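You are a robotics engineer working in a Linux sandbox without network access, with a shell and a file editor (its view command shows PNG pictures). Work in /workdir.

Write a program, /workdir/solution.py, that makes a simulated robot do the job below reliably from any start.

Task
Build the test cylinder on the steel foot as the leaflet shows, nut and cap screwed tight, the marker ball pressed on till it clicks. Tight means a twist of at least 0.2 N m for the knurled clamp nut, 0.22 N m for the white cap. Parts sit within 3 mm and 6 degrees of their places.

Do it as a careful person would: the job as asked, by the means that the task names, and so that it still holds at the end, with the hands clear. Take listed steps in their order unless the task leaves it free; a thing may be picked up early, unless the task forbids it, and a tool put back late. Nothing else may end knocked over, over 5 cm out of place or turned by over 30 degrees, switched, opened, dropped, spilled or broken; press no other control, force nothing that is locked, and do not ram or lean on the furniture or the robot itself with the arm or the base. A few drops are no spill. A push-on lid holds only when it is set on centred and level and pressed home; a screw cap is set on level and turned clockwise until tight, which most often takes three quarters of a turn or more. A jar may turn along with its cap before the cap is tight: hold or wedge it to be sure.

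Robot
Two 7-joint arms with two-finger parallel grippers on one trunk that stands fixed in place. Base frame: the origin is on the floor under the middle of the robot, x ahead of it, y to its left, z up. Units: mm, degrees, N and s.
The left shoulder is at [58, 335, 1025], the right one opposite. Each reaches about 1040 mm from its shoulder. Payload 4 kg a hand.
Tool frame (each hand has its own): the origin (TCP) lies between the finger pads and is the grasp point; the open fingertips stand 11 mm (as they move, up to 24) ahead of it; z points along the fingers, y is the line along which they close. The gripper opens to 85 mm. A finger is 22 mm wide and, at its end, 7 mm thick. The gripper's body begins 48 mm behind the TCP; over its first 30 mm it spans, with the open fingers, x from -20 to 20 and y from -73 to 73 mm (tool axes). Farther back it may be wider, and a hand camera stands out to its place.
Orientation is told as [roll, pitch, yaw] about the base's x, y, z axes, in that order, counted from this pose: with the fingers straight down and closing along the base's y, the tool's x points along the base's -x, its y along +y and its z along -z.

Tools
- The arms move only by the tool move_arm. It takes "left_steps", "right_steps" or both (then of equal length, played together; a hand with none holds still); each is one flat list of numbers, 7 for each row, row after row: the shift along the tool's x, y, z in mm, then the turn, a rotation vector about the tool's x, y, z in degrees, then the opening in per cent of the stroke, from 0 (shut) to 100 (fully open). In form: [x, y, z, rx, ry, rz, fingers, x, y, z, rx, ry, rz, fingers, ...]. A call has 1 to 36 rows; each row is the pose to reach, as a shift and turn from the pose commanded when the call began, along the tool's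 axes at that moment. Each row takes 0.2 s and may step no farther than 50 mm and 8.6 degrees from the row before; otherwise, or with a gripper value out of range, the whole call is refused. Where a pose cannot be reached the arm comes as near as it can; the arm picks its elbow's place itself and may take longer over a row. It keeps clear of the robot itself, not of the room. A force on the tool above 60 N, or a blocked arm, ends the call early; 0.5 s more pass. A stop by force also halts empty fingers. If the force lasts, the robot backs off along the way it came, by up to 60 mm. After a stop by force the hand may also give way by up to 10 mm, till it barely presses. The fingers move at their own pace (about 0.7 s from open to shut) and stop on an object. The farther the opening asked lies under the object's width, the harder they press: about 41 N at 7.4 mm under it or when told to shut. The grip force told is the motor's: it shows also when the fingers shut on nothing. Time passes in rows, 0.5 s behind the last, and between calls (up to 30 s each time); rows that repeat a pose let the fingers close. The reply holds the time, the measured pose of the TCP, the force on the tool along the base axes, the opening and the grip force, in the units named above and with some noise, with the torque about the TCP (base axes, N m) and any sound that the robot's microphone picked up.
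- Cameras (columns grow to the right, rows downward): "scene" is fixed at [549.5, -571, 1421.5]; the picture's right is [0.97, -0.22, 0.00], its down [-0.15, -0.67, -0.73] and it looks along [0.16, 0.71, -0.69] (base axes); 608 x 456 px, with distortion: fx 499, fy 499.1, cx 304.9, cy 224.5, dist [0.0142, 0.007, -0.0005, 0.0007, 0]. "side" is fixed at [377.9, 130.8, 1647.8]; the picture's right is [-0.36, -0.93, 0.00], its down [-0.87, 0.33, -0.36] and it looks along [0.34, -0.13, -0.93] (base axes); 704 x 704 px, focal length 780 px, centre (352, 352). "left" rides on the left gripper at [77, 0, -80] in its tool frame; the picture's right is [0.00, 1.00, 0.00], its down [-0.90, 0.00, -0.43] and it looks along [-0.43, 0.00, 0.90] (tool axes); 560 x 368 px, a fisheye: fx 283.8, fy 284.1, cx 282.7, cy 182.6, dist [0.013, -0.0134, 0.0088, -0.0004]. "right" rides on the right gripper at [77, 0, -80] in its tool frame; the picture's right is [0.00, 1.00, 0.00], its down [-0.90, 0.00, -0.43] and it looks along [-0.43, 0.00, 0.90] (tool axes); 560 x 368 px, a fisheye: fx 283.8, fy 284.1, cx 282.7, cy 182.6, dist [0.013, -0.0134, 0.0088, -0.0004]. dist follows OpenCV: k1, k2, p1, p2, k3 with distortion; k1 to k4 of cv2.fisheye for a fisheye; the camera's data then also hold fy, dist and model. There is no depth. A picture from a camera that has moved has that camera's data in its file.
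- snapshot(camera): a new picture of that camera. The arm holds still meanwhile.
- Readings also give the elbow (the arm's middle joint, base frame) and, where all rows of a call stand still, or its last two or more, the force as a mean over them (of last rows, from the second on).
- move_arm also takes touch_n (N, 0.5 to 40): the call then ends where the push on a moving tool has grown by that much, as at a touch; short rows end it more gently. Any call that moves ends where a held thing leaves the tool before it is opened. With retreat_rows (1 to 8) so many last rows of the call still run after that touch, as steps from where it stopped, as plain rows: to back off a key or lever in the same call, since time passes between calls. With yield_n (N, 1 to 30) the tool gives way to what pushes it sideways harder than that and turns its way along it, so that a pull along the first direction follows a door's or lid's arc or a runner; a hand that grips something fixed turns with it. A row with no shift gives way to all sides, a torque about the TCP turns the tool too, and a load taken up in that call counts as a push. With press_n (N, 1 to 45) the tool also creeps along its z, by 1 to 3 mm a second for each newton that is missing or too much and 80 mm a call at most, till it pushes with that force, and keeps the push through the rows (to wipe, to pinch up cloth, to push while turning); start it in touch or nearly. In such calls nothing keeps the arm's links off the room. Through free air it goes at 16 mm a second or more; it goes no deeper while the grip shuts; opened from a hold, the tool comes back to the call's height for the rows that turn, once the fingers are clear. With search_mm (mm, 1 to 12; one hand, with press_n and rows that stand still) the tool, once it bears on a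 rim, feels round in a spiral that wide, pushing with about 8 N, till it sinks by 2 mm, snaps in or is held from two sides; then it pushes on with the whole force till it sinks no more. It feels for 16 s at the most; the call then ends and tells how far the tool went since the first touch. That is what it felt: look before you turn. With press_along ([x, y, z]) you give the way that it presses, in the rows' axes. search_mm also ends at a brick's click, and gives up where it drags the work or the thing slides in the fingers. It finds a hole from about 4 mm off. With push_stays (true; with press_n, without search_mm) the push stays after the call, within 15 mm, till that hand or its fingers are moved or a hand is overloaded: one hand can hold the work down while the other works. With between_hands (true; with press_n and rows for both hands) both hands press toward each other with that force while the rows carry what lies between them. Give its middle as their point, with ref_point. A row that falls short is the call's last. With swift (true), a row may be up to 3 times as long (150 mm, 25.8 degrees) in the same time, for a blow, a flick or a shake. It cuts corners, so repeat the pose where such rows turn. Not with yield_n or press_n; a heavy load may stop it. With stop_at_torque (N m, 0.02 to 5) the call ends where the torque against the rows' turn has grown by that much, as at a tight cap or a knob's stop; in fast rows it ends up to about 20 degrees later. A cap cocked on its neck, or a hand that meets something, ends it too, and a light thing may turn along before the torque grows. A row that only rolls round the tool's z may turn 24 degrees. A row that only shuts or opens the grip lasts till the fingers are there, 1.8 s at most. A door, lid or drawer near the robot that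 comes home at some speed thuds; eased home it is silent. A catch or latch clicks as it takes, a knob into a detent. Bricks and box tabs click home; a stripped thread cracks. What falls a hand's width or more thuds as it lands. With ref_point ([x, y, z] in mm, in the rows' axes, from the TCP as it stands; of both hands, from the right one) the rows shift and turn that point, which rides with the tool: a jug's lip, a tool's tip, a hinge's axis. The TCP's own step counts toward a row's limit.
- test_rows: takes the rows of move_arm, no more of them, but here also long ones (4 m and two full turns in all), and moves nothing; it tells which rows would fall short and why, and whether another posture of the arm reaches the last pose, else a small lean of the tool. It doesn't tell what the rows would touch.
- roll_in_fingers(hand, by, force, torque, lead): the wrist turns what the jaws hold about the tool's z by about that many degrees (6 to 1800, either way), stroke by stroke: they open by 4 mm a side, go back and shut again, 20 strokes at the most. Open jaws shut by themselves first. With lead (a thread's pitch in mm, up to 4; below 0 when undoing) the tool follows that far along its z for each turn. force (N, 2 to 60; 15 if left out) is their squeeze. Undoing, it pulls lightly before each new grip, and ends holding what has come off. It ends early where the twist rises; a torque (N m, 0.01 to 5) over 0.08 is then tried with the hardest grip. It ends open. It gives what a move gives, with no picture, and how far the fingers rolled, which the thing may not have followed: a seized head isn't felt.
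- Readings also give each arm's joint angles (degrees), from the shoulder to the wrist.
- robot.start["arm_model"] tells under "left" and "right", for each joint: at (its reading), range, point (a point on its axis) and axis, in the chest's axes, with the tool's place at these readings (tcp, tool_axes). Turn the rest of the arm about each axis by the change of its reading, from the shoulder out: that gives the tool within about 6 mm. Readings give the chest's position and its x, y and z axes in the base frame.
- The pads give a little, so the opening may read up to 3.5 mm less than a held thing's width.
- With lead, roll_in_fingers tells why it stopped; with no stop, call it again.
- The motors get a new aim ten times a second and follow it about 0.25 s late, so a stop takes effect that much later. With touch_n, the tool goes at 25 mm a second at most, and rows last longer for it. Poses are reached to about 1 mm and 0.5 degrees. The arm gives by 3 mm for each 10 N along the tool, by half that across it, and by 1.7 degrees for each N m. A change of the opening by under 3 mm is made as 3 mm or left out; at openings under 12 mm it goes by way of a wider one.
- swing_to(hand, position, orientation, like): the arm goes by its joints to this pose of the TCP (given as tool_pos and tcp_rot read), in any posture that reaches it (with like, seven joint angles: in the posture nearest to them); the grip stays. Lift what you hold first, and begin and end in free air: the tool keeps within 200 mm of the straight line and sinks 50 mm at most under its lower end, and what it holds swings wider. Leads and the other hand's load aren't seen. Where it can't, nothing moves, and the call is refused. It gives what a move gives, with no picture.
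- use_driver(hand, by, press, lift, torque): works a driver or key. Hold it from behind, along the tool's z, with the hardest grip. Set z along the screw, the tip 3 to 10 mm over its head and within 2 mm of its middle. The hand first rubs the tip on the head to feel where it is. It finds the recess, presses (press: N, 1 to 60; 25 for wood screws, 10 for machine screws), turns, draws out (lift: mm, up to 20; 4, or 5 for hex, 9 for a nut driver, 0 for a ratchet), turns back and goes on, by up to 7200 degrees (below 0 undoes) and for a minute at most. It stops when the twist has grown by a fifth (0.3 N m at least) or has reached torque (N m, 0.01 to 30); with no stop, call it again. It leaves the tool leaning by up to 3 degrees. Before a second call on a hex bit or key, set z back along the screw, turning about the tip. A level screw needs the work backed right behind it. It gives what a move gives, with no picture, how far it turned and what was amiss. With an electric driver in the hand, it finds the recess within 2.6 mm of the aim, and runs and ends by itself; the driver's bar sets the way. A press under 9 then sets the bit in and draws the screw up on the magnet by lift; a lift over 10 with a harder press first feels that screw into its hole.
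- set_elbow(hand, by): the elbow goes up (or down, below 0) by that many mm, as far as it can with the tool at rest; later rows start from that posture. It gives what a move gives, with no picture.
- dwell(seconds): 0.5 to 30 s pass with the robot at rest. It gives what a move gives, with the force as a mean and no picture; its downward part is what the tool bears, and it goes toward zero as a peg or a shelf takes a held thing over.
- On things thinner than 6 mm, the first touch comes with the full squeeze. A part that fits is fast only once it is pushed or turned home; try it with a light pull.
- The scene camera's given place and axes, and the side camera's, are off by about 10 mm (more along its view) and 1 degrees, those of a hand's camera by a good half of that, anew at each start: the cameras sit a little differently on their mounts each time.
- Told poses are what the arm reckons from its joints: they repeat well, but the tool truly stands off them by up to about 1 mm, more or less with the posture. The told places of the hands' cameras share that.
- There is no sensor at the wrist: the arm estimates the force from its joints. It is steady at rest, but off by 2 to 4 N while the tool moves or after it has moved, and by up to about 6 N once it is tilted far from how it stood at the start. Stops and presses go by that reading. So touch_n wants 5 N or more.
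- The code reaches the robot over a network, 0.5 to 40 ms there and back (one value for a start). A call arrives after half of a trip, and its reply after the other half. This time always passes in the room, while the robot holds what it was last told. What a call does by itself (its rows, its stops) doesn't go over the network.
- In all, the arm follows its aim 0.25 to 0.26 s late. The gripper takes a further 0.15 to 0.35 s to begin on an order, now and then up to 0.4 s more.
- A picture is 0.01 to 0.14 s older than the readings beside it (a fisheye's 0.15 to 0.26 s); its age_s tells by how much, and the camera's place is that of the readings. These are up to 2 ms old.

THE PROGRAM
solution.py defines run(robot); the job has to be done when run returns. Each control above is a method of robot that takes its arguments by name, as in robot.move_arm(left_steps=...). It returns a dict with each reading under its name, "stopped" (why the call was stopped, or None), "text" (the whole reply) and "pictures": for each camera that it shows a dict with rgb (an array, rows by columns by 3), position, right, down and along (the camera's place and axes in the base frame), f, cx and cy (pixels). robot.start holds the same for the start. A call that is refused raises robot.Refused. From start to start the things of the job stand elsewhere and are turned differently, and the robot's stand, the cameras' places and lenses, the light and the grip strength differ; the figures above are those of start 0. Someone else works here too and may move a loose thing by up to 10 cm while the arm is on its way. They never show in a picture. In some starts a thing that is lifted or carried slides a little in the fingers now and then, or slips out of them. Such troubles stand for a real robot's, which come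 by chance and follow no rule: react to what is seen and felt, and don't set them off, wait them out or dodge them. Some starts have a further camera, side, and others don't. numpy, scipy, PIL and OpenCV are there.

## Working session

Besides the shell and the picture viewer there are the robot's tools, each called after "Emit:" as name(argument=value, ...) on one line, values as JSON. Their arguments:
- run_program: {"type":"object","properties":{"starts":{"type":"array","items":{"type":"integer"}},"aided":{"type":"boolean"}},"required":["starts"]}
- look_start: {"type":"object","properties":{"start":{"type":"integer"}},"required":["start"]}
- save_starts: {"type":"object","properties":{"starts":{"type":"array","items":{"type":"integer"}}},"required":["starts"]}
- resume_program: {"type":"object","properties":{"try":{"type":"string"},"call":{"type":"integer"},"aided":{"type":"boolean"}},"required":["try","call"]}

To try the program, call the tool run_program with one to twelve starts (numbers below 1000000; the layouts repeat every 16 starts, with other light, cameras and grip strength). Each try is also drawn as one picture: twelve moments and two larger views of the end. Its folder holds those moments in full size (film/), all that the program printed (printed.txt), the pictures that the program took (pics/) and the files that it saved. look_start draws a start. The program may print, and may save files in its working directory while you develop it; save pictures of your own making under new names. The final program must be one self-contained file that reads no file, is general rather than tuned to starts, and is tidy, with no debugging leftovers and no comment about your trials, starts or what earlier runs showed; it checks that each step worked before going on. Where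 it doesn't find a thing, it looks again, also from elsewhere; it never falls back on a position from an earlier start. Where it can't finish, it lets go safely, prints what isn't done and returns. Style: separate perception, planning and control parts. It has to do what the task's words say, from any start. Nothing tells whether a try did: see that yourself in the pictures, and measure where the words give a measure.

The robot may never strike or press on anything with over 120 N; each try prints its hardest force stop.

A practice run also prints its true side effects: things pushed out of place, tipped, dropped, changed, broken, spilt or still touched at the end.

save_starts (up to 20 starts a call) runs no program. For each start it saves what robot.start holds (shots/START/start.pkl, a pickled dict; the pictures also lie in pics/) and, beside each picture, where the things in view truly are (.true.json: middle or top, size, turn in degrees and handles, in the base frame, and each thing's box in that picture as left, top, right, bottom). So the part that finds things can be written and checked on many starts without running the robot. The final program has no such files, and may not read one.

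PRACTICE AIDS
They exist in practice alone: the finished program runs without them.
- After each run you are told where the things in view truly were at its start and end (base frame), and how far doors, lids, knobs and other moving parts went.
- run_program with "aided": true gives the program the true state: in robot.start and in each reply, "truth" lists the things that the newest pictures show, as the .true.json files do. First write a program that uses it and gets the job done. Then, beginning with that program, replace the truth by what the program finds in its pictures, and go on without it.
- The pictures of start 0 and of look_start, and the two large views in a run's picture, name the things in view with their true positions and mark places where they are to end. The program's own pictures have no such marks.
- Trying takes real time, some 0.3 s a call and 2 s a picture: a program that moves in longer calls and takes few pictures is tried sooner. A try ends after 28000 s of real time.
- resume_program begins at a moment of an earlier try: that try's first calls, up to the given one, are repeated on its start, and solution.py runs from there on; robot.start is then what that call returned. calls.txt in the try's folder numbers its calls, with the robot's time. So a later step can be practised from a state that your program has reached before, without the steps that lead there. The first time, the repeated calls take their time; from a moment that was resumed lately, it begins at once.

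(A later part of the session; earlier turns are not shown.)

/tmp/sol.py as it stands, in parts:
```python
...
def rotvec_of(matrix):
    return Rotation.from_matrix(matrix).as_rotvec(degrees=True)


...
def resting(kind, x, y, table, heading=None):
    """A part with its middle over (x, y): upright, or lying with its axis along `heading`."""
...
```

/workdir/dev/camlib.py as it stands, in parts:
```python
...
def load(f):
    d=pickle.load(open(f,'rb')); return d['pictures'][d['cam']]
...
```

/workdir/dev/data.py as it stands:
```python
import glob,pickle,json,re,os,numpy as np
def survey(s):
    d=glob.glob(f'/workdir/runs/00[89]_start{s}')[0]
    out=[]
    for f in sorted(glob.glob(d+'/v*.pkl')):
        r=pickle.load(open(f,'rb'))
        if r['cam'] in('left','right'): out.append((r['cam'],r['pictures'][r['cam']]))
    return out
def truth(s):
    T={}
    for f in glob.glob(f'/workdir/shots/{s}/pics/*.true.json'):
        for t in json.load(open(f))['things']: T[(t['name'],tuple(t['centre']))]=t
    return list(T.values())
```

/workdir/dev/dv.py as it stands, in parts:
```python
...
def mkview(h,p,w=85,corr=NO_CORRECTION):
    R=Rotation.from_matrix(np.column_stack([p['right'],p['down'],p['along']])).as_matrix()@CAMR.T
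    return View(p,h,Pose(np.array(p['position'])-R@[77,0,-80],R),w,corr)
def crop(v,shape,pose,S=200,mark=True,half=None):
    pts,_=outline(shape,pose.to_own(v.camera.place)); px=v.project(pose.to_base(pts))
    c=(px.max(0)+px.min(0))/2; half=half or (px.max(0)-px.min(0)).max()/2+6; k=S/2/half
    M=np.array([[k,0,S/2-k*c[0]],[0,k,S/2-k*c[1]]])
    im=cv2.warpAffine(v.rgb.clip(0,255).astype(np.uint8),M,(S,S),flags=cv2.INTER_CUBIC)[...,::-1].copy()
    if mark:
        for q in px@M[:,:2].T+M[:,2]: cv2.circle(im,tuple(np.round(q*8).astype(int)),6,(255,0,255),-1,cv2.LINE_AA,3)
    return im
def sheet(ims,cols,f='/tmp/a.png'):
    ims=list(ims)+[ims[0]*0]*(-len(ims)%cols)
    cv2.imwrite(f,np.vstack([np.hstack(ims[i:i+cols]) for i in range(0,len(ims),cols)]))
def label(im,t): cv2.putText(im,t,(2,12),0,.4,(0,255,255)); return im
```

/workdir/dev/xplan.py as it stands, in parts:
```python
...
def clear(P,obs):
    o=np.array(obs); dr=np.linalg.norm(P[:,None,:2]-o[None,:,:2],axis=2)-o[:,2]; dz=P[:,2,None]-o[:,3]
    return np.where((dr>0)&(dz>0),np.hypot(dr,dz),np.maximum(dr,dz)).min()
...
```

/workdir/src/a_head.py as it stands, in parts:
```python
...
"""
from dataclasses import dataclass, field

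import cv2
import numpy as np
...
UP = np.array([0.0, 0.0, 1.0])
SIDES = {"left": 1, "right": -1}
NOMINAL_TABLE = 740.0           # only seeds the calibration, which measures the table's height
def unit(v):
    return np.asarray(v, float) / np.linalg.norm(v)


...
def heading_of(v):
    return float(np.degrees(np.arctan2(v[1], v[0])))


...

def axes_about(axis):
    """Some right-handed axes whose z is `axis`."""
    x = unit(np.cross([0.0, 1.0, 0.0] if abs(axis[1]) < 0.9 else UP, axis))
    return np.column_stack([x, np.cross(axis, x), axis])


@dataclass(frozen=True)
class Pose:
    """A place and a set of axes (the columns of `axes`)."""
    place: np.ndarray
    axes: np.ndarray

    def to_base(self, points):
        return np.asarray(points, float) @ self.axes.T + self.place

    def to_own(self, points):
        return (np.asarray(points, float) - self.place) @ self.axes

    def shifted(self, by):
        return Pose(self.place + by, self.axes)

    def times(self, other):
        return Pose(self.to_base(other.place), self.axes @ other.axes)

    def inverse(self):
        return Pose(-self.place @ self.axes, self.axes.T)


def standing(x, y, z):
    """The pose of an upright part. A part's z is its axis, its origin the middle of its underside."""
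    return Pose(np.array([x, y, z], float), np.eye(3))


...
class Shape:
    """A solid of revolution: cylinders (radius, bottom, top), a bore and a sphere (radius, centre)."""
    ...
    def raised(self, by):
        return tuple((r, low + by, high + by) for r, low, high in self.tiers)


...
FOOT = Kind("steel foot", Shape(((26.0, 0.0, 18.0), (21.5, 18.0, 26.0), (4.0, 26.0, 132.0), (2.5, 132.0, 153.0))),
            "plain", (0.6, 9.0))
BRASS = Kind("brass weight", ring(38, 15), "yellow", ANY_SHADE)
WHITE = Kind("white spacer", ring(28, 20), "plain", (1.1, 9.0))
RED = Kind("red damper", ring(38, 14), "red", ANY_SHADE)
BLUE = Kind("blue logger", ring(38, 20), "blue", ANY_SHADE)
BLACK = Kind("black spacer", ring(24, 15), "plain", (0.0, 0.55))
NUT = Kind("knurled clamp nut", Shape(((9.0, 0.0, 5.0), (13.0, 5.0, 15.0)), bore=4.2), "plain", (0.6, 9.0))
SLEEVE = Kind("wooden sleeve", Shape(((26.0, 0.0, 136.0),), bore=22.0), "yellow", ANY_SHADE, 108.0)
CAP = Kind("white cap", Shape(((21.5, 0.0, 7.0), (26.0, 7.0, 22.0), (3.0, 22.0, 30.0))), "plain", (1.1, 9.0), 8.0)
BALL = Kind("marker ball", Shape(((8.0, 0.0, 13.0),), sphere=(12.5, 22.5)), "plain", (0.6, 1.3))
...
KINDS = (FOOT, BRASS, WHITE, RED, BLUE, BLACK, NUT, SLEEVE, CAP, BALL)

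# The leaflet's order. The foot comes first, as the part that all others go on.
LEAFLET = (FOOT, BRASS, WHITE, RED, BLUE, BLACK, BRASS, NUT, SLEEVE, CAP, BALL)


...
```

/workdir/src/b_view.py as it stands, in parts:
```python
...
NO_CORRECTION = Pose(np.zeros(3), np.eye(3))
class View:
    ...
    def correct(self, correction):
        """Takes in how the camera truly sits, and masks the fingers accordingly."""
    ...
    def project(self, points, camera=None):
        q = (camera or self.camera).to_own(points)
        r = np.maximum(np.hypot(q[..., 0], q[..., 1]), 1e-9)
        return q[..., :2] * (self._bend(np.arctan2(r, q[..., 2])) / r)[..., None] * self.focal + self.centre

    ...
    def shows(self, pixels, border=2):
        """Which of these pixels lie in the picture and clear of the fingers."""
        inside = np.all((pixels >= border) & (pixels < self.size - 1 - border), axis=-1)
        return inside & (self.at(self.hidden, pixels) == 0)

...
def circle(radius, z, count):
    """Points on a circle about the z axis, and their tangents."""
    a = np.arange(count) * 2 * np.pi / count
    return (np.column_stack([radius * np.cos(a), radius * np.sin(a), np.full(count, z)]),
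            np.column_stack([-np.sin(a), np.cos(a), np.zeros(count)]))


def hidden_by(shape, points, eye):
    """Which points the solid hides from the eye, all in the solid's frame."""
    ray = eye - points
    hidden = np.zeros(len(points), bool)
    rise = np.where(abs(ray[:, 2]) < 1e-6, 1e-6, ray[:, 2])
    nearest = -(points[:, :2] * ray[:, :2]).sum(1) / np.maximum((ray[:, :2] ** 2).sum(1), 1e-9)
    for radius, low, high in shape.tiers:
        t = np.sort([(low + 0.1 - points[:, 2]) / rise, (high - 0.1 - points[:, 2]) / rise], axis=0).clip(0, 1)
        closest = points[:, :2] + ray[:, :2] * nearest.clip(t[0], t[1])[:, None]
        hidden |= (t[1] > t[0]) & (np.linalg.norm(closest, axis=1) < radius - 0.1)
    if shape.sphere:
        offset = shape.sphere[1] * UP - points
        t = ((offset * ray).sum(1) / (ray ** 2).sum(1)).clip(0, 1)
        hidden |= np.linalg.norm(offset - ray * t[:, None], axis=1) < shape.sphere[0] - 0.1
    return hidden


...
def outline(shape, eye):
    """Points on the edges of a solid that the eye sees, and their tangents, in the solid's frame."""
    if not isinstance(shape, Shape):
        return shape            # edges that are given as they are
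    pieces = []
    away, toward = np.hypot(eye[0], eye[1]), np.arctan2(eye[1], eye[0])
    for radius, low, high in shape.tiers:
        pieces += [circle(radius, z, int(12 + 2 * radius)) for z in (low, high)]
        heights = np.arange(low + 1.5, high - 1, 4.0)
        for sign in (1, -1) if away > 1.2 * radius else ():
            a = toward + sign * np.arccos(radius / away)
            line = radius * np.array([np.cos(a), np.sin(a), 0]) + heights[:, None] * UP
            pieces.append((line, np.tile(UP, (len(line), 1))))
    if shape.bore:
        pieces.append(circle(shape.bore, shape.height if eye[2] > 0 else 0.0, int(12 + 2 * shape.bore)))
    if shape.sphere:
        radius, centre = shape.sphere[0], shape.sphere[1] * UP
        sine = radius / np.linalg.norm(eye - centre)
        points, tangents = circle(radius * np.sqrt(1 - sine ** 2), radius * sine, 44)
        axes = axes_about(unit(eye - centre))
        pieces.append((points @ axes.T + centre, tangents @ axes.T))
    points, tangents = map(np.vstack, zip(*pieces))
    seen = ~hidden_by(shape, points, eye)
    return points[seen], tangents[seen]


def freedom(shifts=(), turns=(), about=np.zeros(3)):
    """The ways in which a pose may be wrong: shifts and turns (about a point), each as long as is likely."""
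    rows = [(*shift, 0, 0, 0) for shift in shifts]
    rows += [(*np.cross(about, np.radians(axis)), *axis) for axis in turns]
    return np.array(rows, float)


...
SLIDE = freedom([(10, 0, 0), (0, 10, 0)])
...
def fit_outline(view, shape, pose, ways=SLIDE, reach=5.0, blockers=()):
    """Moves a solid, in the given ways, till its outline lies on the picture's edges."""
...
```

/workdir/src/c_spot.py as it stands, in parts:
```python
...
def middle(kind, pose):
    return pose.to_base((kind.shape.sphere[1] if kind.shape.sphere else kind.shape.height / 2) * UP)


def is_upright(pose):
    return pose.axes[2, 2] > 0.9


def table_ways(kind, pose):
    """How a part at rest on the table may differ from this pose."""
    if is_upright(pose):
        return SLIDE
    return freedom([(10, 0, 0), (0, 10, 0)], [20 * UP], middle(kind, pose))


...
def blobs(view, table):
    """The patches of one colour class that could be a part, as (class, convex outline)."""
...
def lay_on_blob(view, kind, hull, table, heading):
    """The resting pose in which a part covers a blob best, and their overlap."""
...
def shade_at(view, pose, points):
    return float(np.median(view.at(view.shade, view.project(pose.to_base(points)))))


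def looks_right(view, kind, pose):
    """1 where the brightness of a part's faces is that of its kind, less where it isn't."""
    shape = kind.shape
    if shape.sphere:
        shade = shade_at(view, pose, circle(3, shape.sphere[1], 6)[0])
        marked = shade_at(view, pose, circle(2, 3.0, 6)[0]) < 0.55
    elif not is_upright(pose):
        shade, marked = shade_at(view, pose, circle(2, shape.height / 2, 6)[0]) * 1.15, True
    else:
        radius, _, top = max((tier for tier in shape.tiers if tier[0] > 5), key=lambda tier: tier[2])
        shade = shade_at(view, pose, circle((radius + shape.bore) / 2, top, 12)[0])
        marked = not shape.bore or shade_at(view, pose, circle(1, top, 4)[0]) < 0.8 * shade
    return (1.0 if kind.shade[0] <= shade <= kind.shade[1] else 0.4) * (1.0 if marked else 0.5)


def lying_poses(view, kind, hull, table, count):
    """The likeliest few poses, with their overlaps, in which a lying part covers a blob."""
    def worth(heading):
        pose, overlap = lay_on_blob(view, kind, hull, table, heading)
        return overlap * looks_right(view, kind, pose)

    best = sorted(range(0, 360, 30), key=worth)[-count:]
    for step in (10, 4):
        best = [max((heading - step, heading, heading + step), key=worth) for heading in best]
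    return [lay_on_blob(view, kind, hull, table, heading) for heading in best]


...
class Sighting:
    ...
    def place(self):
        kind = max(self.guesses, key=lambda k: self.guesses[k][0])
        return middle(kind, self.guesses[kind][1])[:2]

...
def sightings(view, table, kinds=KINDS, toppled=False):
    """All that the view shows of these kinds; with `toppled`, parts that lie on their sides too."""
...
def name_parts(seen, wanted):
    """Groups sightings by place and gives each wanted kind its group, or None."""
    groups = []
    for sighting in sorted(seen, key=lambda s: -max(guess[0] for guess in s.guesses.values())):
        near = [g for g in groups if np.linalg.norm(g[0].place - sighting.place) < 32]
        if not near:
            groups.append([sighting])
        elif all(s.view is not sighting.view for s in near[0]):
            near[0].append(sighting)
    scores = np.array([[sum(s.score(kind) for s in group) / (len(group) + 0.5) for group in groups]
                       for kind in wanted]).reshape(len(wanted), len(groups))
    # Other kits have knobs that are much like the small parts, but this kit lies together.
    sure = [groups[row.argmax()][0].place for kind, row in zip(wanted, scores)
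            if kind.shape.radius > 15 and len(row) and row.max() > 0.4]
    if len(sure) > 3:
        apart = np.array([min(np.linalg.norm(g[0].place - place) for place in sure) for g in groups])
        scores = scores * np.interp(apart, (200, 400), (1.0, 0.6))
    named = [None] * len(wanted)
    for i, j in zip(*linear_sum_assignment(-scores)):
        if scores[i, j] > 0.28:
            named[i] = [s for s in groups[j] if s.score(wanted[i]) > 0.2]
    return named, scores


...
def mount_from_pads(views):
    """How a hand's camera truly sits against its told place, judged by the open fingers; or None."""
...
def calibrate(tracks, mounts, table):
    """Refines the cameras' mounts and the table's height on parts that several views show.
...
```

View /tmp/a.png

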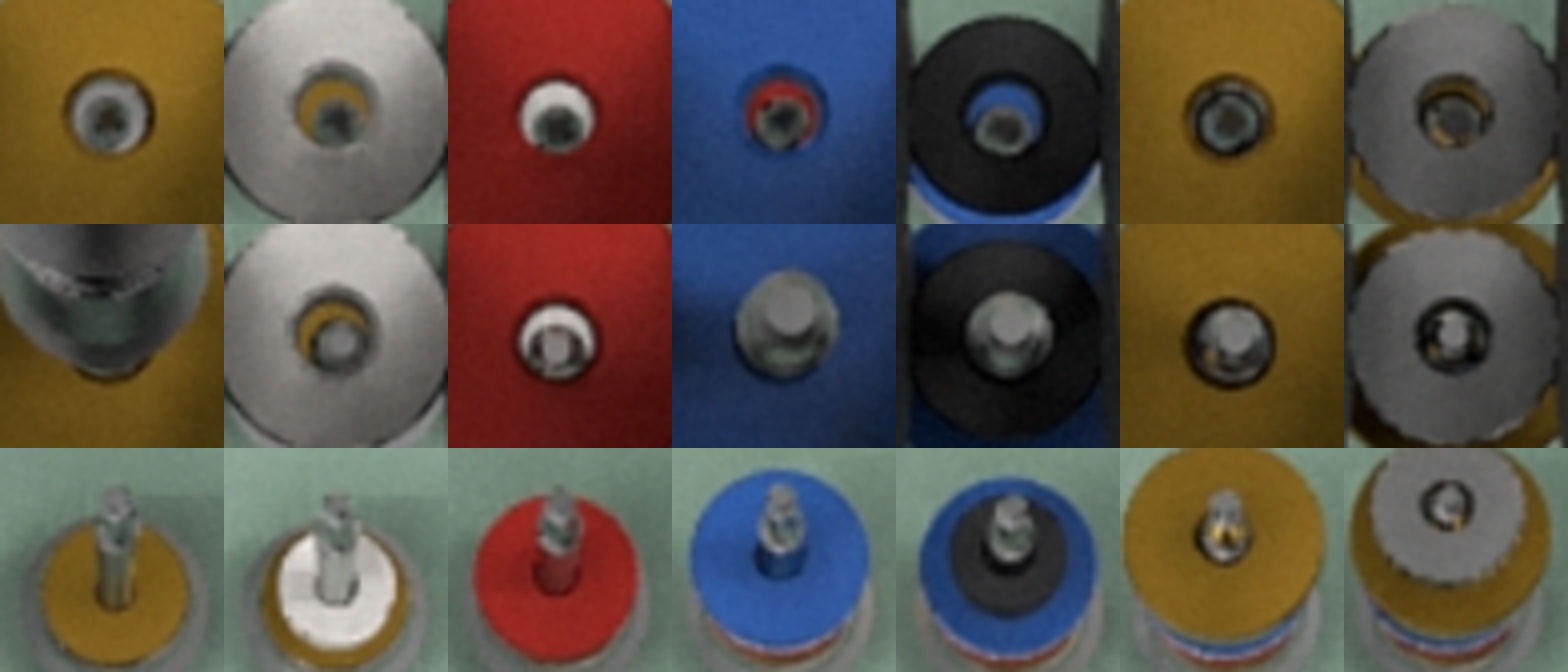

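```bash
cd /workdir; python3 - <<'E'
import re
p='src/a_head.py'; s=open(p).read()
s=s.replace("from dataclasses import dataclass, field\n","from dataclasses import dataclass\nfrom functools import lru_cache\n")
s=s.replace('''def axes_about(axis):''','''def facing(axes):
    """The heading of a tool whose fingers close along a level line."""
    return heading_of(axes[:, 1]) + 90.0


def axes_about(axis):''')
s=s.replace('''@dataclass(frozen=True)
class Kind:
    name: str
    shape: Shape
    hue: str                    # the colour class of its pixels
    shade: tuple                # its top's brightness over the table's: least, most
    grip_height: float = 2.0    # where the low corner of the pads takes it
''','''@dataclass(frozen=True)
class Thread:
    pitch: float
    travel: float               # from resting on the thread's start to seated
    tight: float                # N m
    grip_height: float          # where the fingertips take it to turn it
    squeeze: float              # how far under its width they shut: they slip before the thread suffers


@dataclass(frozen=True)
class Kind:
    name: str
    shape: Shape
    hue: str                    # the colour class of its pixels
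    shade: tuple                # its top's brightness over the table's: least, most
    grip_height: float = 2.0    # where the low corner of the pads takes it
    thread: Thread = None

    @property
    def width(self):
        return 2 * self.shape.radius

    @property
    def reversible(self):
        return len(self.shape.tiers) == 1 and not self.shape.sphere
''')
s=s.replace('''            "plain", (0.6, 9.0))
BRASS''','''            "plain", (0.6, 9.0), 3.0)
BRASS''')
s=s.replace('''bore=4.2), "plain", (0.6, 9.0))''','''bore=4.2), "plain", (0.6, 9.0),
           thread=Thread(1.25, 7.2, 0.2, 5.0, 26.0))''')
s=s.replace('''"plain", (1.1, 9.0), 8.0)''','''"plain", (1.1, 9.0), 8.0,
           Thread(0.8, 3.2, 0.22, 9.0, 2.7))''')
s=s.replace('''# The leaflet's order. The foot comes first, as the part that all others go on.
LEAFLET = (FOOT, BRASS, WHITE, RED, BLUE, BLACK, BRASS, NUT, SLEEVE, CAP, BALL)
''','''# The leaflet's steps: each part, and how high over the foot's underside it ends.
LEAFLET = ((FOOT, 0), (BRASS, 26), (WHITE, 41), (RED, 61), (BLUE, 75), (BLACK, 95), (BRASS, 110),
           (NUT, 125), (SLEEVE, 18), (CAP, 147), (BALL, 169))

FULL_OPENING = 85.0
''')
open(p,'w').write(s)

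p='src/b_view.py'; s=open(p).read()
s=s.replace('''        closest = points[:, :2] + ray[:, :2] * nearest.clip(t[0], t[1])[:, None]
        hidden |= (t[1] > t[0]) & (np.linalg.norm(closest, axis=1) < radius - 0.1)
''','''        first, last, closest = (np.linalg.norm(points[:, :2] + ray[:, :2] * at[:, None], axis=1)
                                for at in (t[0], t[1], nearest.clip(t[0], t[1])))
        through = np.maximum(first, last) < (shape.bore + 0.1 if 0 < shape.bore < radius else 0.0)
        hidden |= (t[1] > t[0]) & (closest < radius - 0.1) & ~through
''')
s=s.replace('''        pieces.append(circle(shape.bore, shape.height if eye[2] > 0 else 0.0, int(12 + 2 * shape.bore)))
''','''        pieces += [circle(shape.bore, z, int(12 + 2 * shape.bore)) for z in (0.0, shape.height)]
''')
open(p,'w').write(s)

p='src/c_spot.py'; s=open(p).read()
s=s.replace("    return named, scores\n","    return named\n")
open(p,'w').write(s)
E
cat > src/d_world.py <<'E'
# ---------- what is known of the table and of the parts ----------

class TableMap:
    """Where the table top is bare, and how high foreign things (such as the leaflet) may stand on it."""
    CELL = 10.0
    CORNER = np.array([300.0, -900.0])
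    COUNT = (100, 180)

    def __init__(self, views, height, parts):
        self.cells = np.moveaxis(np.indices(self.COUNT), 0, -1) * self.CELL + self.CORNER
        points = np.dstack([self.cells, np.full(self.COUNT, height)])
        bare = np.zeros(self.COUNT, bool)
        for view in views:
            pixels = view.project(points)
            near = np.linalg.norm(points - view.camera.place, axis=-1) < 650
            bare |= near & view.shows(pixels) & view.at(view.table, pixels)
        for part in parts:
            bare |= np.linalg.norm(self.cells - part.place[:2], axis=-1) < part.kind.shape.radius + 15
        bare = cv2.morphologyEx(bare.astype(np.uint8), cv2.MORPH_OPEN, np.ones((3, 3), np.uint8))
        _, labels, sizes, _ = cv2.connectedComponentsWithStats(bare)
        bare = (labels == 1 + sizes[1:, cv2.CC_STAT_AREA].argmax()).astype(np.uint8)
        top = cv2.fillConvexPoly(np.zeros_like(bare), cv2.convexHull(cv2.findNonZero(bare)), 1)
        covered = cv2.morphologyEx(top & (1 - bare), cv2.MORPH_OPEN, np.ones((3, 3), np.uint8))
        depth = self.CELL * cv2.distanceTransform(covered, cv2.DIST_L2, 3)
        self.heights = np.where(covered, height + np.minimum(2.5 * depth, 300), -np.inf)
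        self.room = self.CELL * cv2.distanceTransform(top & (1 - covered), cv2.DIST_L2, 3)

    def at(self, layer, points):
        index = np.round((points[..., :2] - self.CORNER) / self.CELL).clip(0, np.subtract(self.COUNT, 1)).astype(int)
        return layer[index[..., 0], index[..., 1]]


@dataclass(eq=False)
class Part:
    kind: Kind
    seat: float                 # how high over the table it ends
    pose: Pose = None           # None while it isn't known where the part lies
    place: np.ndarray = None    # where its middle was last
    seen_in: View = None
    fell: bool = False

    @property
    def rest(self):
        """How high it stands when it is set on, before any screwing."""
        return self.seat + (self.kind.thread.travel if self.kind.thread else 0.0)

    def set(self, pose, view=None):
        self.pose, self.place, self.seen_in = pose, middle(self.kind, pose), view


class World:
    """The table, the loose parts, and the assembly: the foot with all that is built on it."""

    def __init__(self):
        self.table = NOMINAL_TABLE
        self.map = None
        self.parts = [Part(kind, seat) for kind, seat in LEAFLET]
        self.foot = self.parts[0]
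        self.built = {}         # part: its height over the table
        self.carried = None

    def loose(self):
        return [part for part in self.parts[1:] if part not in self.built and part is not self.carried]

    def lost(self):
        return [part for part in [self.foot] + self.loose() if part.pose is None]

    def assembly(self):
        tiers = FOOT.shape.tiers + sum((part.kind.shape.raised(z) for part, z in self.built.items()), ())
        kinds = {part.kind: z for part, z in self.built.items()}
        sphere = (BALL.shape.sphere[0], BALL.shape.sphere[1] + kinds[BALL]) if BALL in kinds else ()
        return Shape(tiers, SLEEVE.shape.bore if SLEEVE in kinds and CAP not in kinds else 0.0, sphere)

    def top(self):
        return self.table + self.assembly().height

    def on_foot(self, height):
        return standing(*self.foot.pose.place[:2], self.table + height)

    def shape_of(self, part):
        return self.assembly() if part is self.foot else part.kind.shape

    def solids(self, but=None):
        """The shape and pose of all that stands on the table."""
        return [(self.shape_of(part), part.pose) for part in [self.foot] + self.loose()
                if part is not but and part.pose is not None]

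    def survey(self, views):
        """Finds the parts, the table's height and the cameras' mounts, which it returns."""
        mounts = {side: mount_from_pads([view for view in views[::-1] if view.side == side]) or NO_CORRECTION
                  for side in SIDES}
        kinds = [part.kind for part in self.parts]
        for view in views:
            view.correct(mounts[view.side])
        named = name_parts([sighting for view in views for sighting in sightings(view, self.table)], kinds)
        tracks = [(kind, [(s.view, s.guesses[kind][1]) for s in group if s.score(kind) > 0.45])
                  for kind, group in zip(kinds, named) if group]
        mounts, self.table = calibrate(tracks, mounts, self.table)
        for view in views:
            view.correct(mounts[view.side])
        named = name_parts([sighting for view in views for sighting in sightings(view, self.table)], kinds)
        for part, group in zip(self.parts, named):
            if group:
                best = max(group, key=lambda sighting: sighting.score(part.kind))
                part.set(best.guesses[part.kind][1])
        return mounts

    def observe(self, view, in_hand=()):
        """Brings the places of all parts that the view shows up to date."""
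        doubtful = []
        for part in [self.foot] + self.loose():
            if part.pose is not None and np.linalg.norm(part.place - view.camera.place) < 480:
                fit = fit_outline(view, self.shape_of(part), part.pose, table_ways(part.kind, part.pose), 7.0,
                                  [*self.solids(but=part), *in_hand])
                if fit.seen > 0.4 and fit.support > (0.4 if part is self.foot else 0.5):
                    part.set(fit.pose, view)
                elif is_gone(view, part.kind, part.pose):
                    part.pose = None
                elif fit.seen > 0.7:
                    doubtful.append(part)
        sought = self.lost() + doubtful
        if self.foot in sought and self.built:
            sought.remove(self.foot)
            self._recognise_assembly(view, in_hand)
        if sought:
            self._recognise(view, sought)

    def _is_taken(self, place, but):
        return any(np.linalg.norm(part.place[:2] - place) < part.kind.shape.radius + 5
                   for part in [self.foot] + self.loose() if part is not but and part.pose is not None)

    def _recognise(self, view, sought):
        hues = {part.kind.hue for part in sought}
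        seen = sightings(view, self.table, [kind for kind in KINDS if kind.hue in hues],
                         any(part.fell for part in sought))
        for part in sought:
            def worth(sighting):
                score = sighting.score(part.kind)
                away = 0 if part.place is None else np.linalg.norm(sighting.place - part.place[:2])
                if score < 0.85 * max(map(sighting.score, sighting.guesses)) or self._is_taken(sighting.place, part):
                    return 0.0
                return score * np.interp(away, (150, 500), (1.0, 0.7))

            best = max(seen, key=worth, default=None)
            if best and worth(best) > 0.35:
                part.set(best.guesses[part.kind][1], view)

    def _recognise_assembly(self, view, in_hand):
        """Looks for the assembly by its highest coloured part."""
        mark, height = [(part.kind, z) for part, z in self.built.items() if part.kind.hue != "plain"][-1]
        fits = []
        for hue, hull in blobs(view, self.table):
            xy = lay_on_blob(view, mark, hull, self.table + height, None)[0].place[:2]
            if hue == mark.hue and not self._is_taken(xy, self.foot):
                fits.append(fit_outline(view, self.assembly(), standing(*xy, self.table), SLIDE, 9.0, in_hand))
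        best = max((fit for fit in fits if fit.seen > 0.5), key=lambda fit: fit.support, default=None)
        if best and best.support > 0.5:
            self.foot.set(best.pose, view)

    def find_on_foot(self, view, part):
        """The pose of a part that the view shows on the foot's axis, wherever it sits along it; or None."""
        fits = []
        below = {p: z for p, z in self.built.items() if p is not part}
        known, self.built = self.built, below
        blockers = [(self.assembly(), self.foot.pose)] if part.kind is not SLEEVE else []
        for height in np.arange(part.seat, self.assembly().height + 1, 5.0):
            fits.append(fit_outline(view, part.kind.shape, self.on_foot(height),
                                    freedom([(0.7, 0, 0), (0, 0.7, 0), 5 * UP]), 3.0, blockers))
        self.built = known
        best = max(fits, key=lambda fit: fit.support * (fit.seen > 0.4))
        return best.pose if best.support > 0.5 else None


def hold_in(view, kind, hold):
    """A carried part's pose in the tool frame, as the view shows it; or None. `hold` is how it sat before."""
    x, y, z = view.tool.axes.T
    pose = view.tool.times(hold)
    sight = unit(middle(kind, pose) - view.camera.place)
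    still = fit_outline(view, kind.shape, pose, freedom([2 * np.cross(y, sight), y, 0.3 * sight]), 4.0)
    slid = max((fit_outline(view, kind.shape, start, freedom([6 * x, y, 6 * z], [10 * y, 3 * z], view.tool.place), 12.0)
                for start in (pose, still.pose)), key=lambda fit: fit.support)
    best = slid if slid.support > still.support + 0.1 else still
    return view.tool.inverse().times(best.pose) if best.support > 0.4 else None


E
python3 - <<'E'
p='/workdir/src/c_spot.py'; s=open(p).read()
old=s[s.index("def looks_right"):s.index("def lying_poses")]
new='''def face_points(kind, pose):
    """Points of a part, in its frame, that an eye above it sees on its main surface."""
    shape = kind.shape
    if shape.sphere or not is_upright(pose):
        return circle(2.5, shape.sphere[1] if shape.sphere else shape.height / 2, 6)[0]
    radius, _, top = max((tier for tier in shape.tiers if tier[0] > 5), key=lambda tier: tier[2])
    return circle((radius + shape.bore) / 2, top, 12)[0]


def is_gone(view, kind, pose):
    """Whether the view shows bare table where a part should be."""
    pixels = view.project(pose.to_base(face_points(kind, pose)))
    return np.mean(view.shows(pixels) & view.at(view.table, pixels)) > 0.8


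def looks_right(view, kind, pose):
    """1 where the brightness of a part's faces is that of its kind, less where it isn't."""
    shape, shade = kind.shape, shade_at(view, pose, face_points(kind, pose))
    if shape.sphere:
        marked = shade_at(view, pose, circle(2, 3.0, 6)[0]) < 0.55
    elif is_upright(pose):
        marked = not shape.bore or shade_at(view, pose, circle(1, shape.height, 4)[0]) < 0.8 * shade
    else:
        shade, marked = 1.15 * shade, True
    return (1.0 if kind.shade[0] <= shade <= kind.shade[1] else 0.4) * (1.0 if marked else 0.5)


'''
s=s.replace(old,new); open(p,'w').write(s)
E
cat > /tmp/t4.py <<'E'
import sys; sys.path.insert(0,'/workdir/dev')
from dv import *
import time
ims=[]; W={}
for s in range(16):
    T=truth(s); t0=time.time()
    V=[mkview(h,p) for h,p in survey(s)[:10]]
    w=World(); m=w.survey(V); t1=time.time()
    w.map=TableMap(V,w.table,[p for p in w.parts if p.pose is not None])
    err=[(p.kind.name[:5],round(min(np.linalg.norm(p.place[:2]-t['centre'][:2]) for t in T if t['name']==p.kind.name),1)) if p.pose is not None else (p.kind.name,None) for p in w.parts]
    print(s,'%.1f %.1f'%(t1-t0,time.time()-t1),round(w.table,1),[e for e in err if e[1] is None or (e[1]>3 and e[0]!='marke')])
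    im=np.dstack([np.clip(w.map.room*3,0,160)]*3).astype(np.uint8); h=w.map.heights; c=np.isfinite(h); im[c]=np.column_stack([0*h[c],(h[c]-740)*.8,0*h[c]+255]).astype(np.uint8)
    im=cv2.resize(im,None,fx=2,fy=2,interpolation=cv2.INTER_NEAREST)
    for p in w.parts:
        if p.pose is not None: cv2.circle(im,tuple(int(a) for a in ((p.place[:2]-w.map.CORNER)/5)[::-1]),int(p.kind.shape.radius/5),(255,100,0),-1)
    ims.append(label(im[::-1,::-1].copy(),str(s))); W[s]=(m,w.table,[(p.pose) for p in w.parts],w.map)
sheet(ims,4); pickle.dump(W,open('/tmp/W.pkl','wb'))
E
python3 /tmp/t4.py
```

```text
0 6.8 0.0 741.2 [('brass', np.float64(3.5)), ('blue ', np.float64(3.2)), ('brass', np.float64(4.7)), ('woode', np.float64(5.5))]
1 5.9 0.0 738.7 []
2 5.8 0.0 740.2 []
3 6.1 0.0 739.3 []
4 4.9 0.0 738.4 []
5 5.5 0.0 740.3 []
6 6.2 0.0 739.8 []
7 6.0 0.0 738.8 []
8 6.7 0.0 739.1 []
9 5.9 0.0 739.1 []
10 6.8 0.0 740.7 []
11 5.2 0.0 739.2 []
12 5.8 0.0 739.4 []
13 5.9 0.0 738.5 []
14 6.3 0.0 740.1 [('wooden sleeve', None)]
15 6.8 0.0 738.1 []
```

View /tmp/a.png

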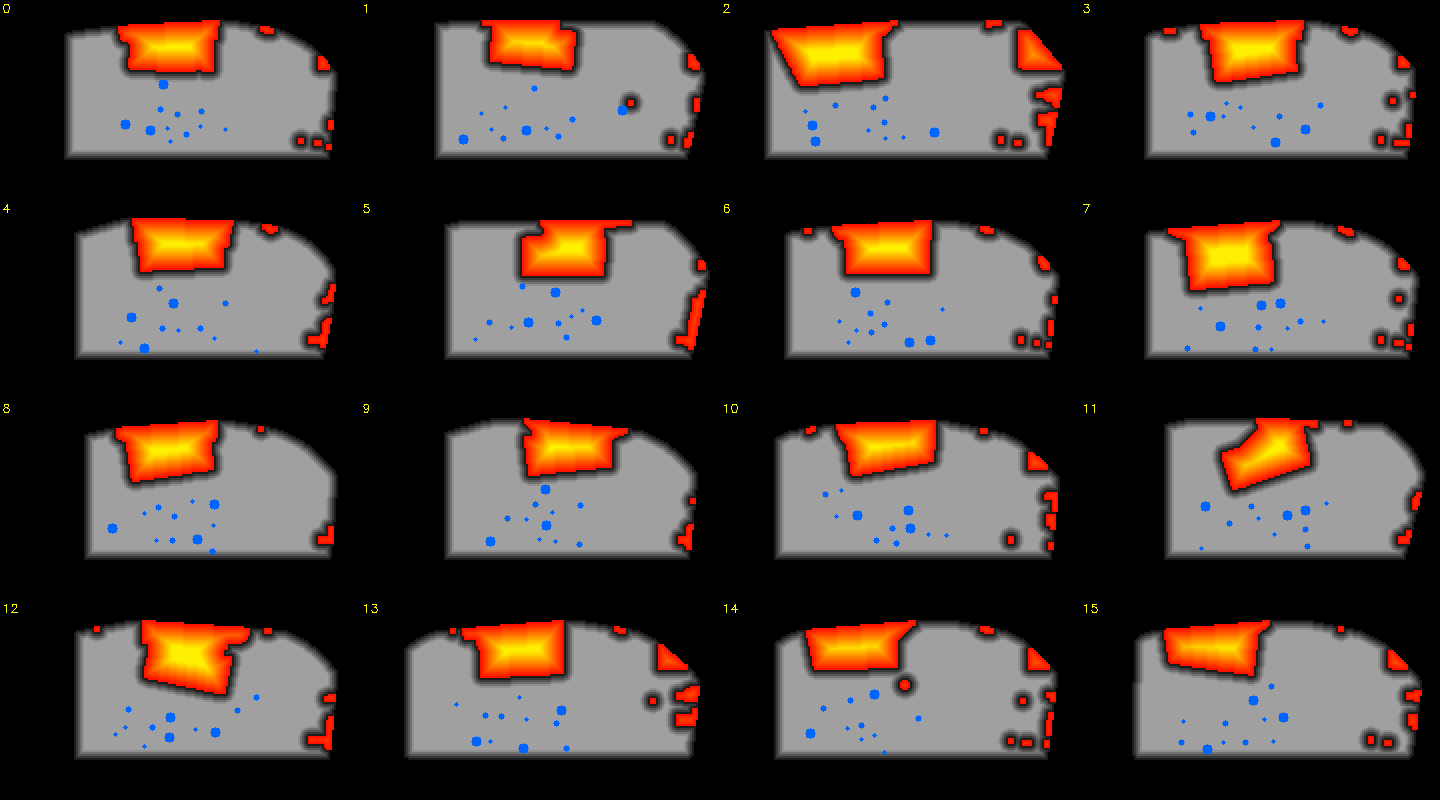

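```bash
cd /workdir; cat > /tmp/t5.py <<'E'
import sys; sys.path.insert(0,'/workdir/dev')
from dv import *
import time
m,table,poses,mp=pickle.load(open('/tmp/W.pkl','rb'))[0]; table=740.2
w=World(); w.table=table; w.map=mp
for p,q in zip(w.parts,poses): p.set(resting(p.kind,*middle(p.kind,q)[:2],table,None if p.kind is not BALL else heading_of(q.axes[:,2])))
if w.parts[1].place[1]<-50: w.parts[1].pose,w.parts[6].pose=w.parts[6].pose,w.parts[1].pose; w.parts[1].set(w.parts[1].pose); w.parts[6].set(w.parts[6].pose)
def V(d,n,wd):
    r=pickle.load(open(f'/workdir/runs/{d}_start0/v{n:03d}.pkl','rb')); return mkview(r['cam'],r['pictures'][r['cam']],wd,m[r['cam']])
import sol
F=sol.fit_outline; log=[]
def spy(view,shape,pose,*a,**k):
    f=F(view,shape,pose,*a,**k); log.append((shape,pose,f)); return f
sol.fit_outline=spy
def show(tag):
    print('  ',tag,' '.join('%d:%.2f/%.2f'%(2*s.radius,f.support,f.seen) for s,p,f in log if f.seen>0)[:230]); log.clear()
ims=[]
for k,p in enumerate(w.parts[1:8]):
    wd=p.kind.width; print(p.kind.name)
    v=V('003',6*k+1,wd+16); w.observe(v); show('pre'); print('   at',p.pose.place,p.seen_in is v)
    v=V('003',6*k+2,wd); h0=v.tool.inverse().times(p.pose); w.carried=p
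    for n in (2,3):
        v=V('003',6*k+n,wd); h=hold_in(v,p.kind,h0)
        for s,q,f in log: print('    hold',n,'%.2f'%f.support,f.pose.place-v.tool.times(h0).place,'tilt',rotvec_of(f.pose.axes@v.tool.times(h0).axes.T)@v.tool.axes)
        log.clear()
    held=v.tool.times(h)
    f=F(v,w.assembly(),w.foot.pose,freedom([(1.5,0,0),(0,1.5,0)]),3.0,[(p.kind.shape,held)]); print('    through',f.pose.place,held.place,'%.2f %.2f'%(f.support,f.seen)); ims.append(crop(v,p.kind.shape,held))
    w.carried=None; w.built[p]=p.rest
    v=V('003',6*k+5,wd+16); w.observe(v); show('after'); q=w.find_on_foot(v,p); print('   foot',w.foot.pose.place,w.foot.seen_in is v,q and q.place-w.on_foot(p.rest).place); show('onfoot'); ims.append(crop(v,w.assembly(),w.foot.pose))
sheet(ims,7)
E
python3 /tmp/t5.py
```

```text
brass weight
   pre 38:0.84/1.00 38:0.89/0.67 38:0.72/1.00 26:0.96/0.35 52:0.97/0.40 52:0.87/0.14 25:0.92/0.19
   at [728.91   7.74 740.2 ] True
    hold 2 0.68 [-1.14 -0.72 -0.12] tilt [0. 0. 0.]
    hold 2 0.88 [-1.14 -0.68 -3.07] tilt [ 0.   -0.22  0.02]
    hold 2 0.90 [-1.21 -0.77 -2.75] tilt [-0.   -0.36  0.77]
    hold 3 0.84 [-1.23 -0.57 -0.17] tilt [0. 0. 0.]
    hold 3 0.96 [-1.04 -0.74 -2.67] tilt [-0.    1.01 -0.44]
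    hold 3 0.97 [-1.02 -0.74 -2.72] tilt [-0.    1.06  0.01]
    through [647.35 148.17 740.2 ] [647.17 147.63 898.81] 0.64 0.33
   after 52:0.77/1.00 28:0.71/1.00 38:0.97/1.00 38:0.99/1.00 24:0.96/0.30 38:0.98/1.00 26:0.80/1.00 52:0.93/0.74 52:0.97/0.73
   foot [647.27 148.31 740.2 ] True [ 0.24 -0.01 -0.76]
   onfoot 38:0.89/0.61 38:0.89/0.81 38:0.85/0.81 38:0.78/0.81 38:0.67/0.81 38:0.77/0.82 38:0.72/0.82 38:0.67/0.84 38:0.64/0.85 38:0.62/0.85 38:0.55/0.87 38:0.53/0.87 38:0.52/0.87 38:0.40/0.87 38:0.28/0.87 38:0.22/0.87 38:0.20/0.87 38:0.17/0
white spacer
   pre 52:0.66/0.82 28:0.89/1.00 38:0.85/1.00 24:0.92/0.29 38:0.83/1.00 26:0.76/1.00 52:1.00/0.22 52:0.84/1.00
   at [659.9   62.21 740.2 ] True
    hold 2 0.80 [-0.83  0.5  -0.09] tilt [0. 0. 0.]
    hold 2 0.90 [-0.54  0.55 -4.65] tilt [ 0.   -0.06  0.36]
    hold 2 0.94 [-0.54  0.59 -4.65] tilt [-0.   -0.21 -0.05]
    hold 3 0.83 [-0.36  0.76 -0.06] tilt [0. 0. 0.]
    hold 3 0.83 [-0.38  0.9  -1.58] tilt [ 0.   -0.21  0.41]
    hold 3 0.81 [-0.37  0.88 -1.53] tilt [ 0.   -0.19  0.14]
    through [647.05 149.51 740.2 ] [647.9  149.03 899.78] 0.57 0.28
   after 52:0.75/1.00 38:0.98/1.00 38:1.00/1.00 24:0.91/0.51 38:0.99/1.00 26:0.83/1.00 52:0.99/0.77 52:0.97/0.83
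   foot [646.36 148.76 740.2 ] True [-0.44  0.05 -0.13]
   onfoot 28:0.92/0.61 28:0.90/0.80 28:0.82/0.80 28:0.85/0.80 28:0.78/0.80 28:0.77/0.81 28:0.76/0.82 28:0.69/0.82 28:0.60/0.82 28:0.54/0.82 28:0.42/0.86 28:0.36/0.84 28:0.33/0.85 28:0.36/0.87 28:0.24/0.88 28:0.40/0.88 28:0.27/0.89 28:0.21/0
red damper
   pre 38:0.97/1.00 52:0.85/0.57 52:0.86/1.00
   at [756.46  97.81 740.2 ] True
    hold 2 0.88 [-0.19 -0.22 -0.1 ] tilt [0. 0. 0.]
    hold 2 0.93 [-0.02 -0.2  -2.13] tilt [-0.    1.3   0.24]
    hold 2 0.95 [-0.01 -0.22 -2.15] tilt [-0.    1.16  0.16]
    hold 3 0.86 [-0.56 -0.08 -0.16] tilt [0. 0. 0.]
    hold 3 0.91 [-0.37 -0.15 -2.6 ] tilt [-0.    0.63  0.03]
    hold 3 0.89 [-0.38 -0.12 -2.63] tilt [0.   0.59 0.24]
    through [647.67 149.12 740.2 ] [648.58 148.79 899.77] 0.82 0.15
   after 52:0.72/1.00 38:0.99/1.00 24:0.96/0.29 38:0.99/1.00 26:0.90/1.00 52:0.95/0.74 52:0.98/0.74
   foot [647.22 149.25 740.2 ] True [-0.41  0.22 -0.94]
   onfoot 38:0.92/0.80 38:0.92/0.81 38:0.90/0.85 38:0.91/0.85 38:0.54/0.86 38:0.48/0.85 38:0.42/0.85 38:0.44/0.87 38:0.35/0.87 38:0.24/0.87 38:0.24/0.87 38:0.34/0.87 38:0.35/0.88 38:0.34/0.88 38:0.25/0.91 38:0.25/0.95 38:0.23/0.96 38:0.17/1
blue logger
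   pre 52:0.58/0.28 38:0.90/1.00 38:0.79/1.00 26:0.57/1.00 52:0.94/0.35 25:0.70/1.00
   at [629.37 -36.48 740.2 ] True
    hold 2 0.84 [ 0.99  0.71 -0.04] tilt [0. 0. 0.]
    hold 2 0.77 [ 0.89  0.82 -3.24] tilt [0.   1.05 2.82]
    hold 2 0.80 [ 0.93  0.77 -3.01] tilt [0.   0.44 2.15]
    hold 3 0.77 [ 0.81  0.69 -0.08] tilt [0. 0. 0.]
    hold 3 0.91 [ 1.03  0.8  -2.37] tilt [ 0.    1.28 -0.01]
    hold 3 0.87 [ 1.02  0.78 -2.3 ] tilt [-0.    1.16 -0.31]
    through [646.42 149.   740.2 ] [648.06 148.61 897.15] 0.74 0.22
   after 52:0.73/1.00 24:0.97/0.32 38:0.99/1.00 26:0.87/1.00 52:0.99/0.74 52:0.96/0.73
   foot [646.94 148.85 740.2 ] True [-0.09  0.27  0.23]
   onfoot 38:0.91/0.81 38:0.91/0.82 38:0.91/0.85 38:0.84/0.85 38:0.55/0.85 38:0.45/0.87 38:0.47/0.87 38:0.48/0.87 38:0.49/0.88 38:0.48/0.89 38:0.38/0.90 38:0.22/0.90 38:0.25/0.94 38:0.18/0.96 38:0.16/0.96 38:0.11/1.00
black spacer
   pre 52:0.65/0.75 24:0.91/1.00 38:0.82/1.00 26:0.65/1.00 52:1.00/0.24 52:0.80/0.23 25:0.81/1.00
   at [593.14  46.23 740.2 ] True
    hold 2 0.60 [ 0.82  0.51 -0.01] tilt [0. 0. 0.]
    hold 2 0.56 [ 0.82  0.53 -1.34] tilt [-0.   -0.13  0.68]
    hold 2 0.67 [ 0.92  0.55 -1.33] tilt [0.   0.18 0.05]
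    hold 3 0.86 [ 0.63  0.44 -0.05] tilt [0. 0. 0.]
    hold 3 0.89 [ 0.75  0.45 -2.95] tilt [-0.    0.39  0.26]
    hold 3 0.89 [ 0.75  0.45 -3.07] tilt [-0.    0.44  0.06]
    through [647.66 148.35 740.2 ] [648.28 148.03 900.89] 0.88 0.62
   after 52:0.74/1.00 38:1.00/1.00 26:0.87/1.00 52:0.94/0.76 52:0.96/0.84
   foot [646.33 148.98 740.2 ] True [-0.17  0.17  0.05]
   onfoot 24:0.84/0.62 24:0.86/0.81 24:0.57/0.84 24:0.57/0.84 24:0.62/0.84 24:0.57/0.85 24:0.49/0.87 24:0.32/0.88 24:0.25/0.90 24:0.33/0.96 24:0.29/0.97 24:0.27/1.00
brass weight
   pre 38:0.85/1.00 26:1.00/0.09 52:0.92/0.22 25:0.37/1.00 52:0.22/0.61 28:0.40/0.92 24:0.51/1.00 26:0.48/1.00 52:0.17/0.85 25:0.90/1.00
   at [ 741.78 -108.    740.2 ] True
    hold 2 0.73 [ 0.1   0.52 -0.04] tilt [0. 0. 0.]
    hold 2 0.79 [ 0.02  0.31 -4.13] tilt [ 0.   -0.1  -0.86]
    hold 2 0.84 [-0.07  0.37 -3.83] tilt [-0.    0.17 -1.37]
    hold 3 0.93 [-0.27 -0.01 -0.14] tilt [0. 0. 0.]
    hold 3 0.95 [-0.32  0.02 -2.44] tilt [ 0.   -0.53  0.1 ]
    hold 3 0.95 [-0.31  0.02 -2.52] tilt [-0.   -0.54  0.18]
    through [646.28 149.05 740.2 ] [646.93 148.55 899.73] 0.83 0.25
   after 52:0.68/1.00 26:0.83/1.00 52:0.99/0.75 52:0.97/0.74
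   foot [646.92 150.1  740.2 ] True [ 0.08  0.06 -0.62]
   onfoot 38:0.84/0.85 38:0.88/0.85 38:0.87/0.87 38:0.56/0.89 38:0.54/0.90 38:0.46/0.92 38:0.44/0.96 38:0.38/0.96 38:0.28/0.96
knurled clamp nut
   pre 26:0.67/1.00 52:0.95/0.19 25:0.83/1.00
   at [ 668.22 -101.18  740.2 ] True
    hold 2 0.64 [0.81 0.05 0.01] tilt [0. 0. 0.]
    hold 2 0.71 [ 0.54  0.04 -5.46] tilt [-0.   -0.56  0.83]
    hold 2 0.67 [ 0.61  0.17 -5.46] tilt [ 0.   -0.71  0.1 ]
    hold 3 0.72 [ 0.62 -0.31  0.01] tilt [0. 0. 0.]
    hold 3 0.74 [ 0.52 -0.56 -1.59] tilt [-0.    0.2  -1.38]
    hold 3 0.76 [ 0.47 -0.44 -1.52] tilt [-0.   -0.41 -1.25]
    through [646.85 148.94 740.2 ] [646.93 148.6  899.47] 0.94 0.65
   after 52:0.75/1.00 52:0.95/0.75 52:0.97/0.85
   foot [648.23 149.9  740.2 ] True [ 0.15  0.01 -1.13]
   onfoot 26:0.83/0.94 26:0.83/0.94 26:0.87/0.94 26:0.82/0.94 26:0.51/0.95 26:0.49/0.95
```

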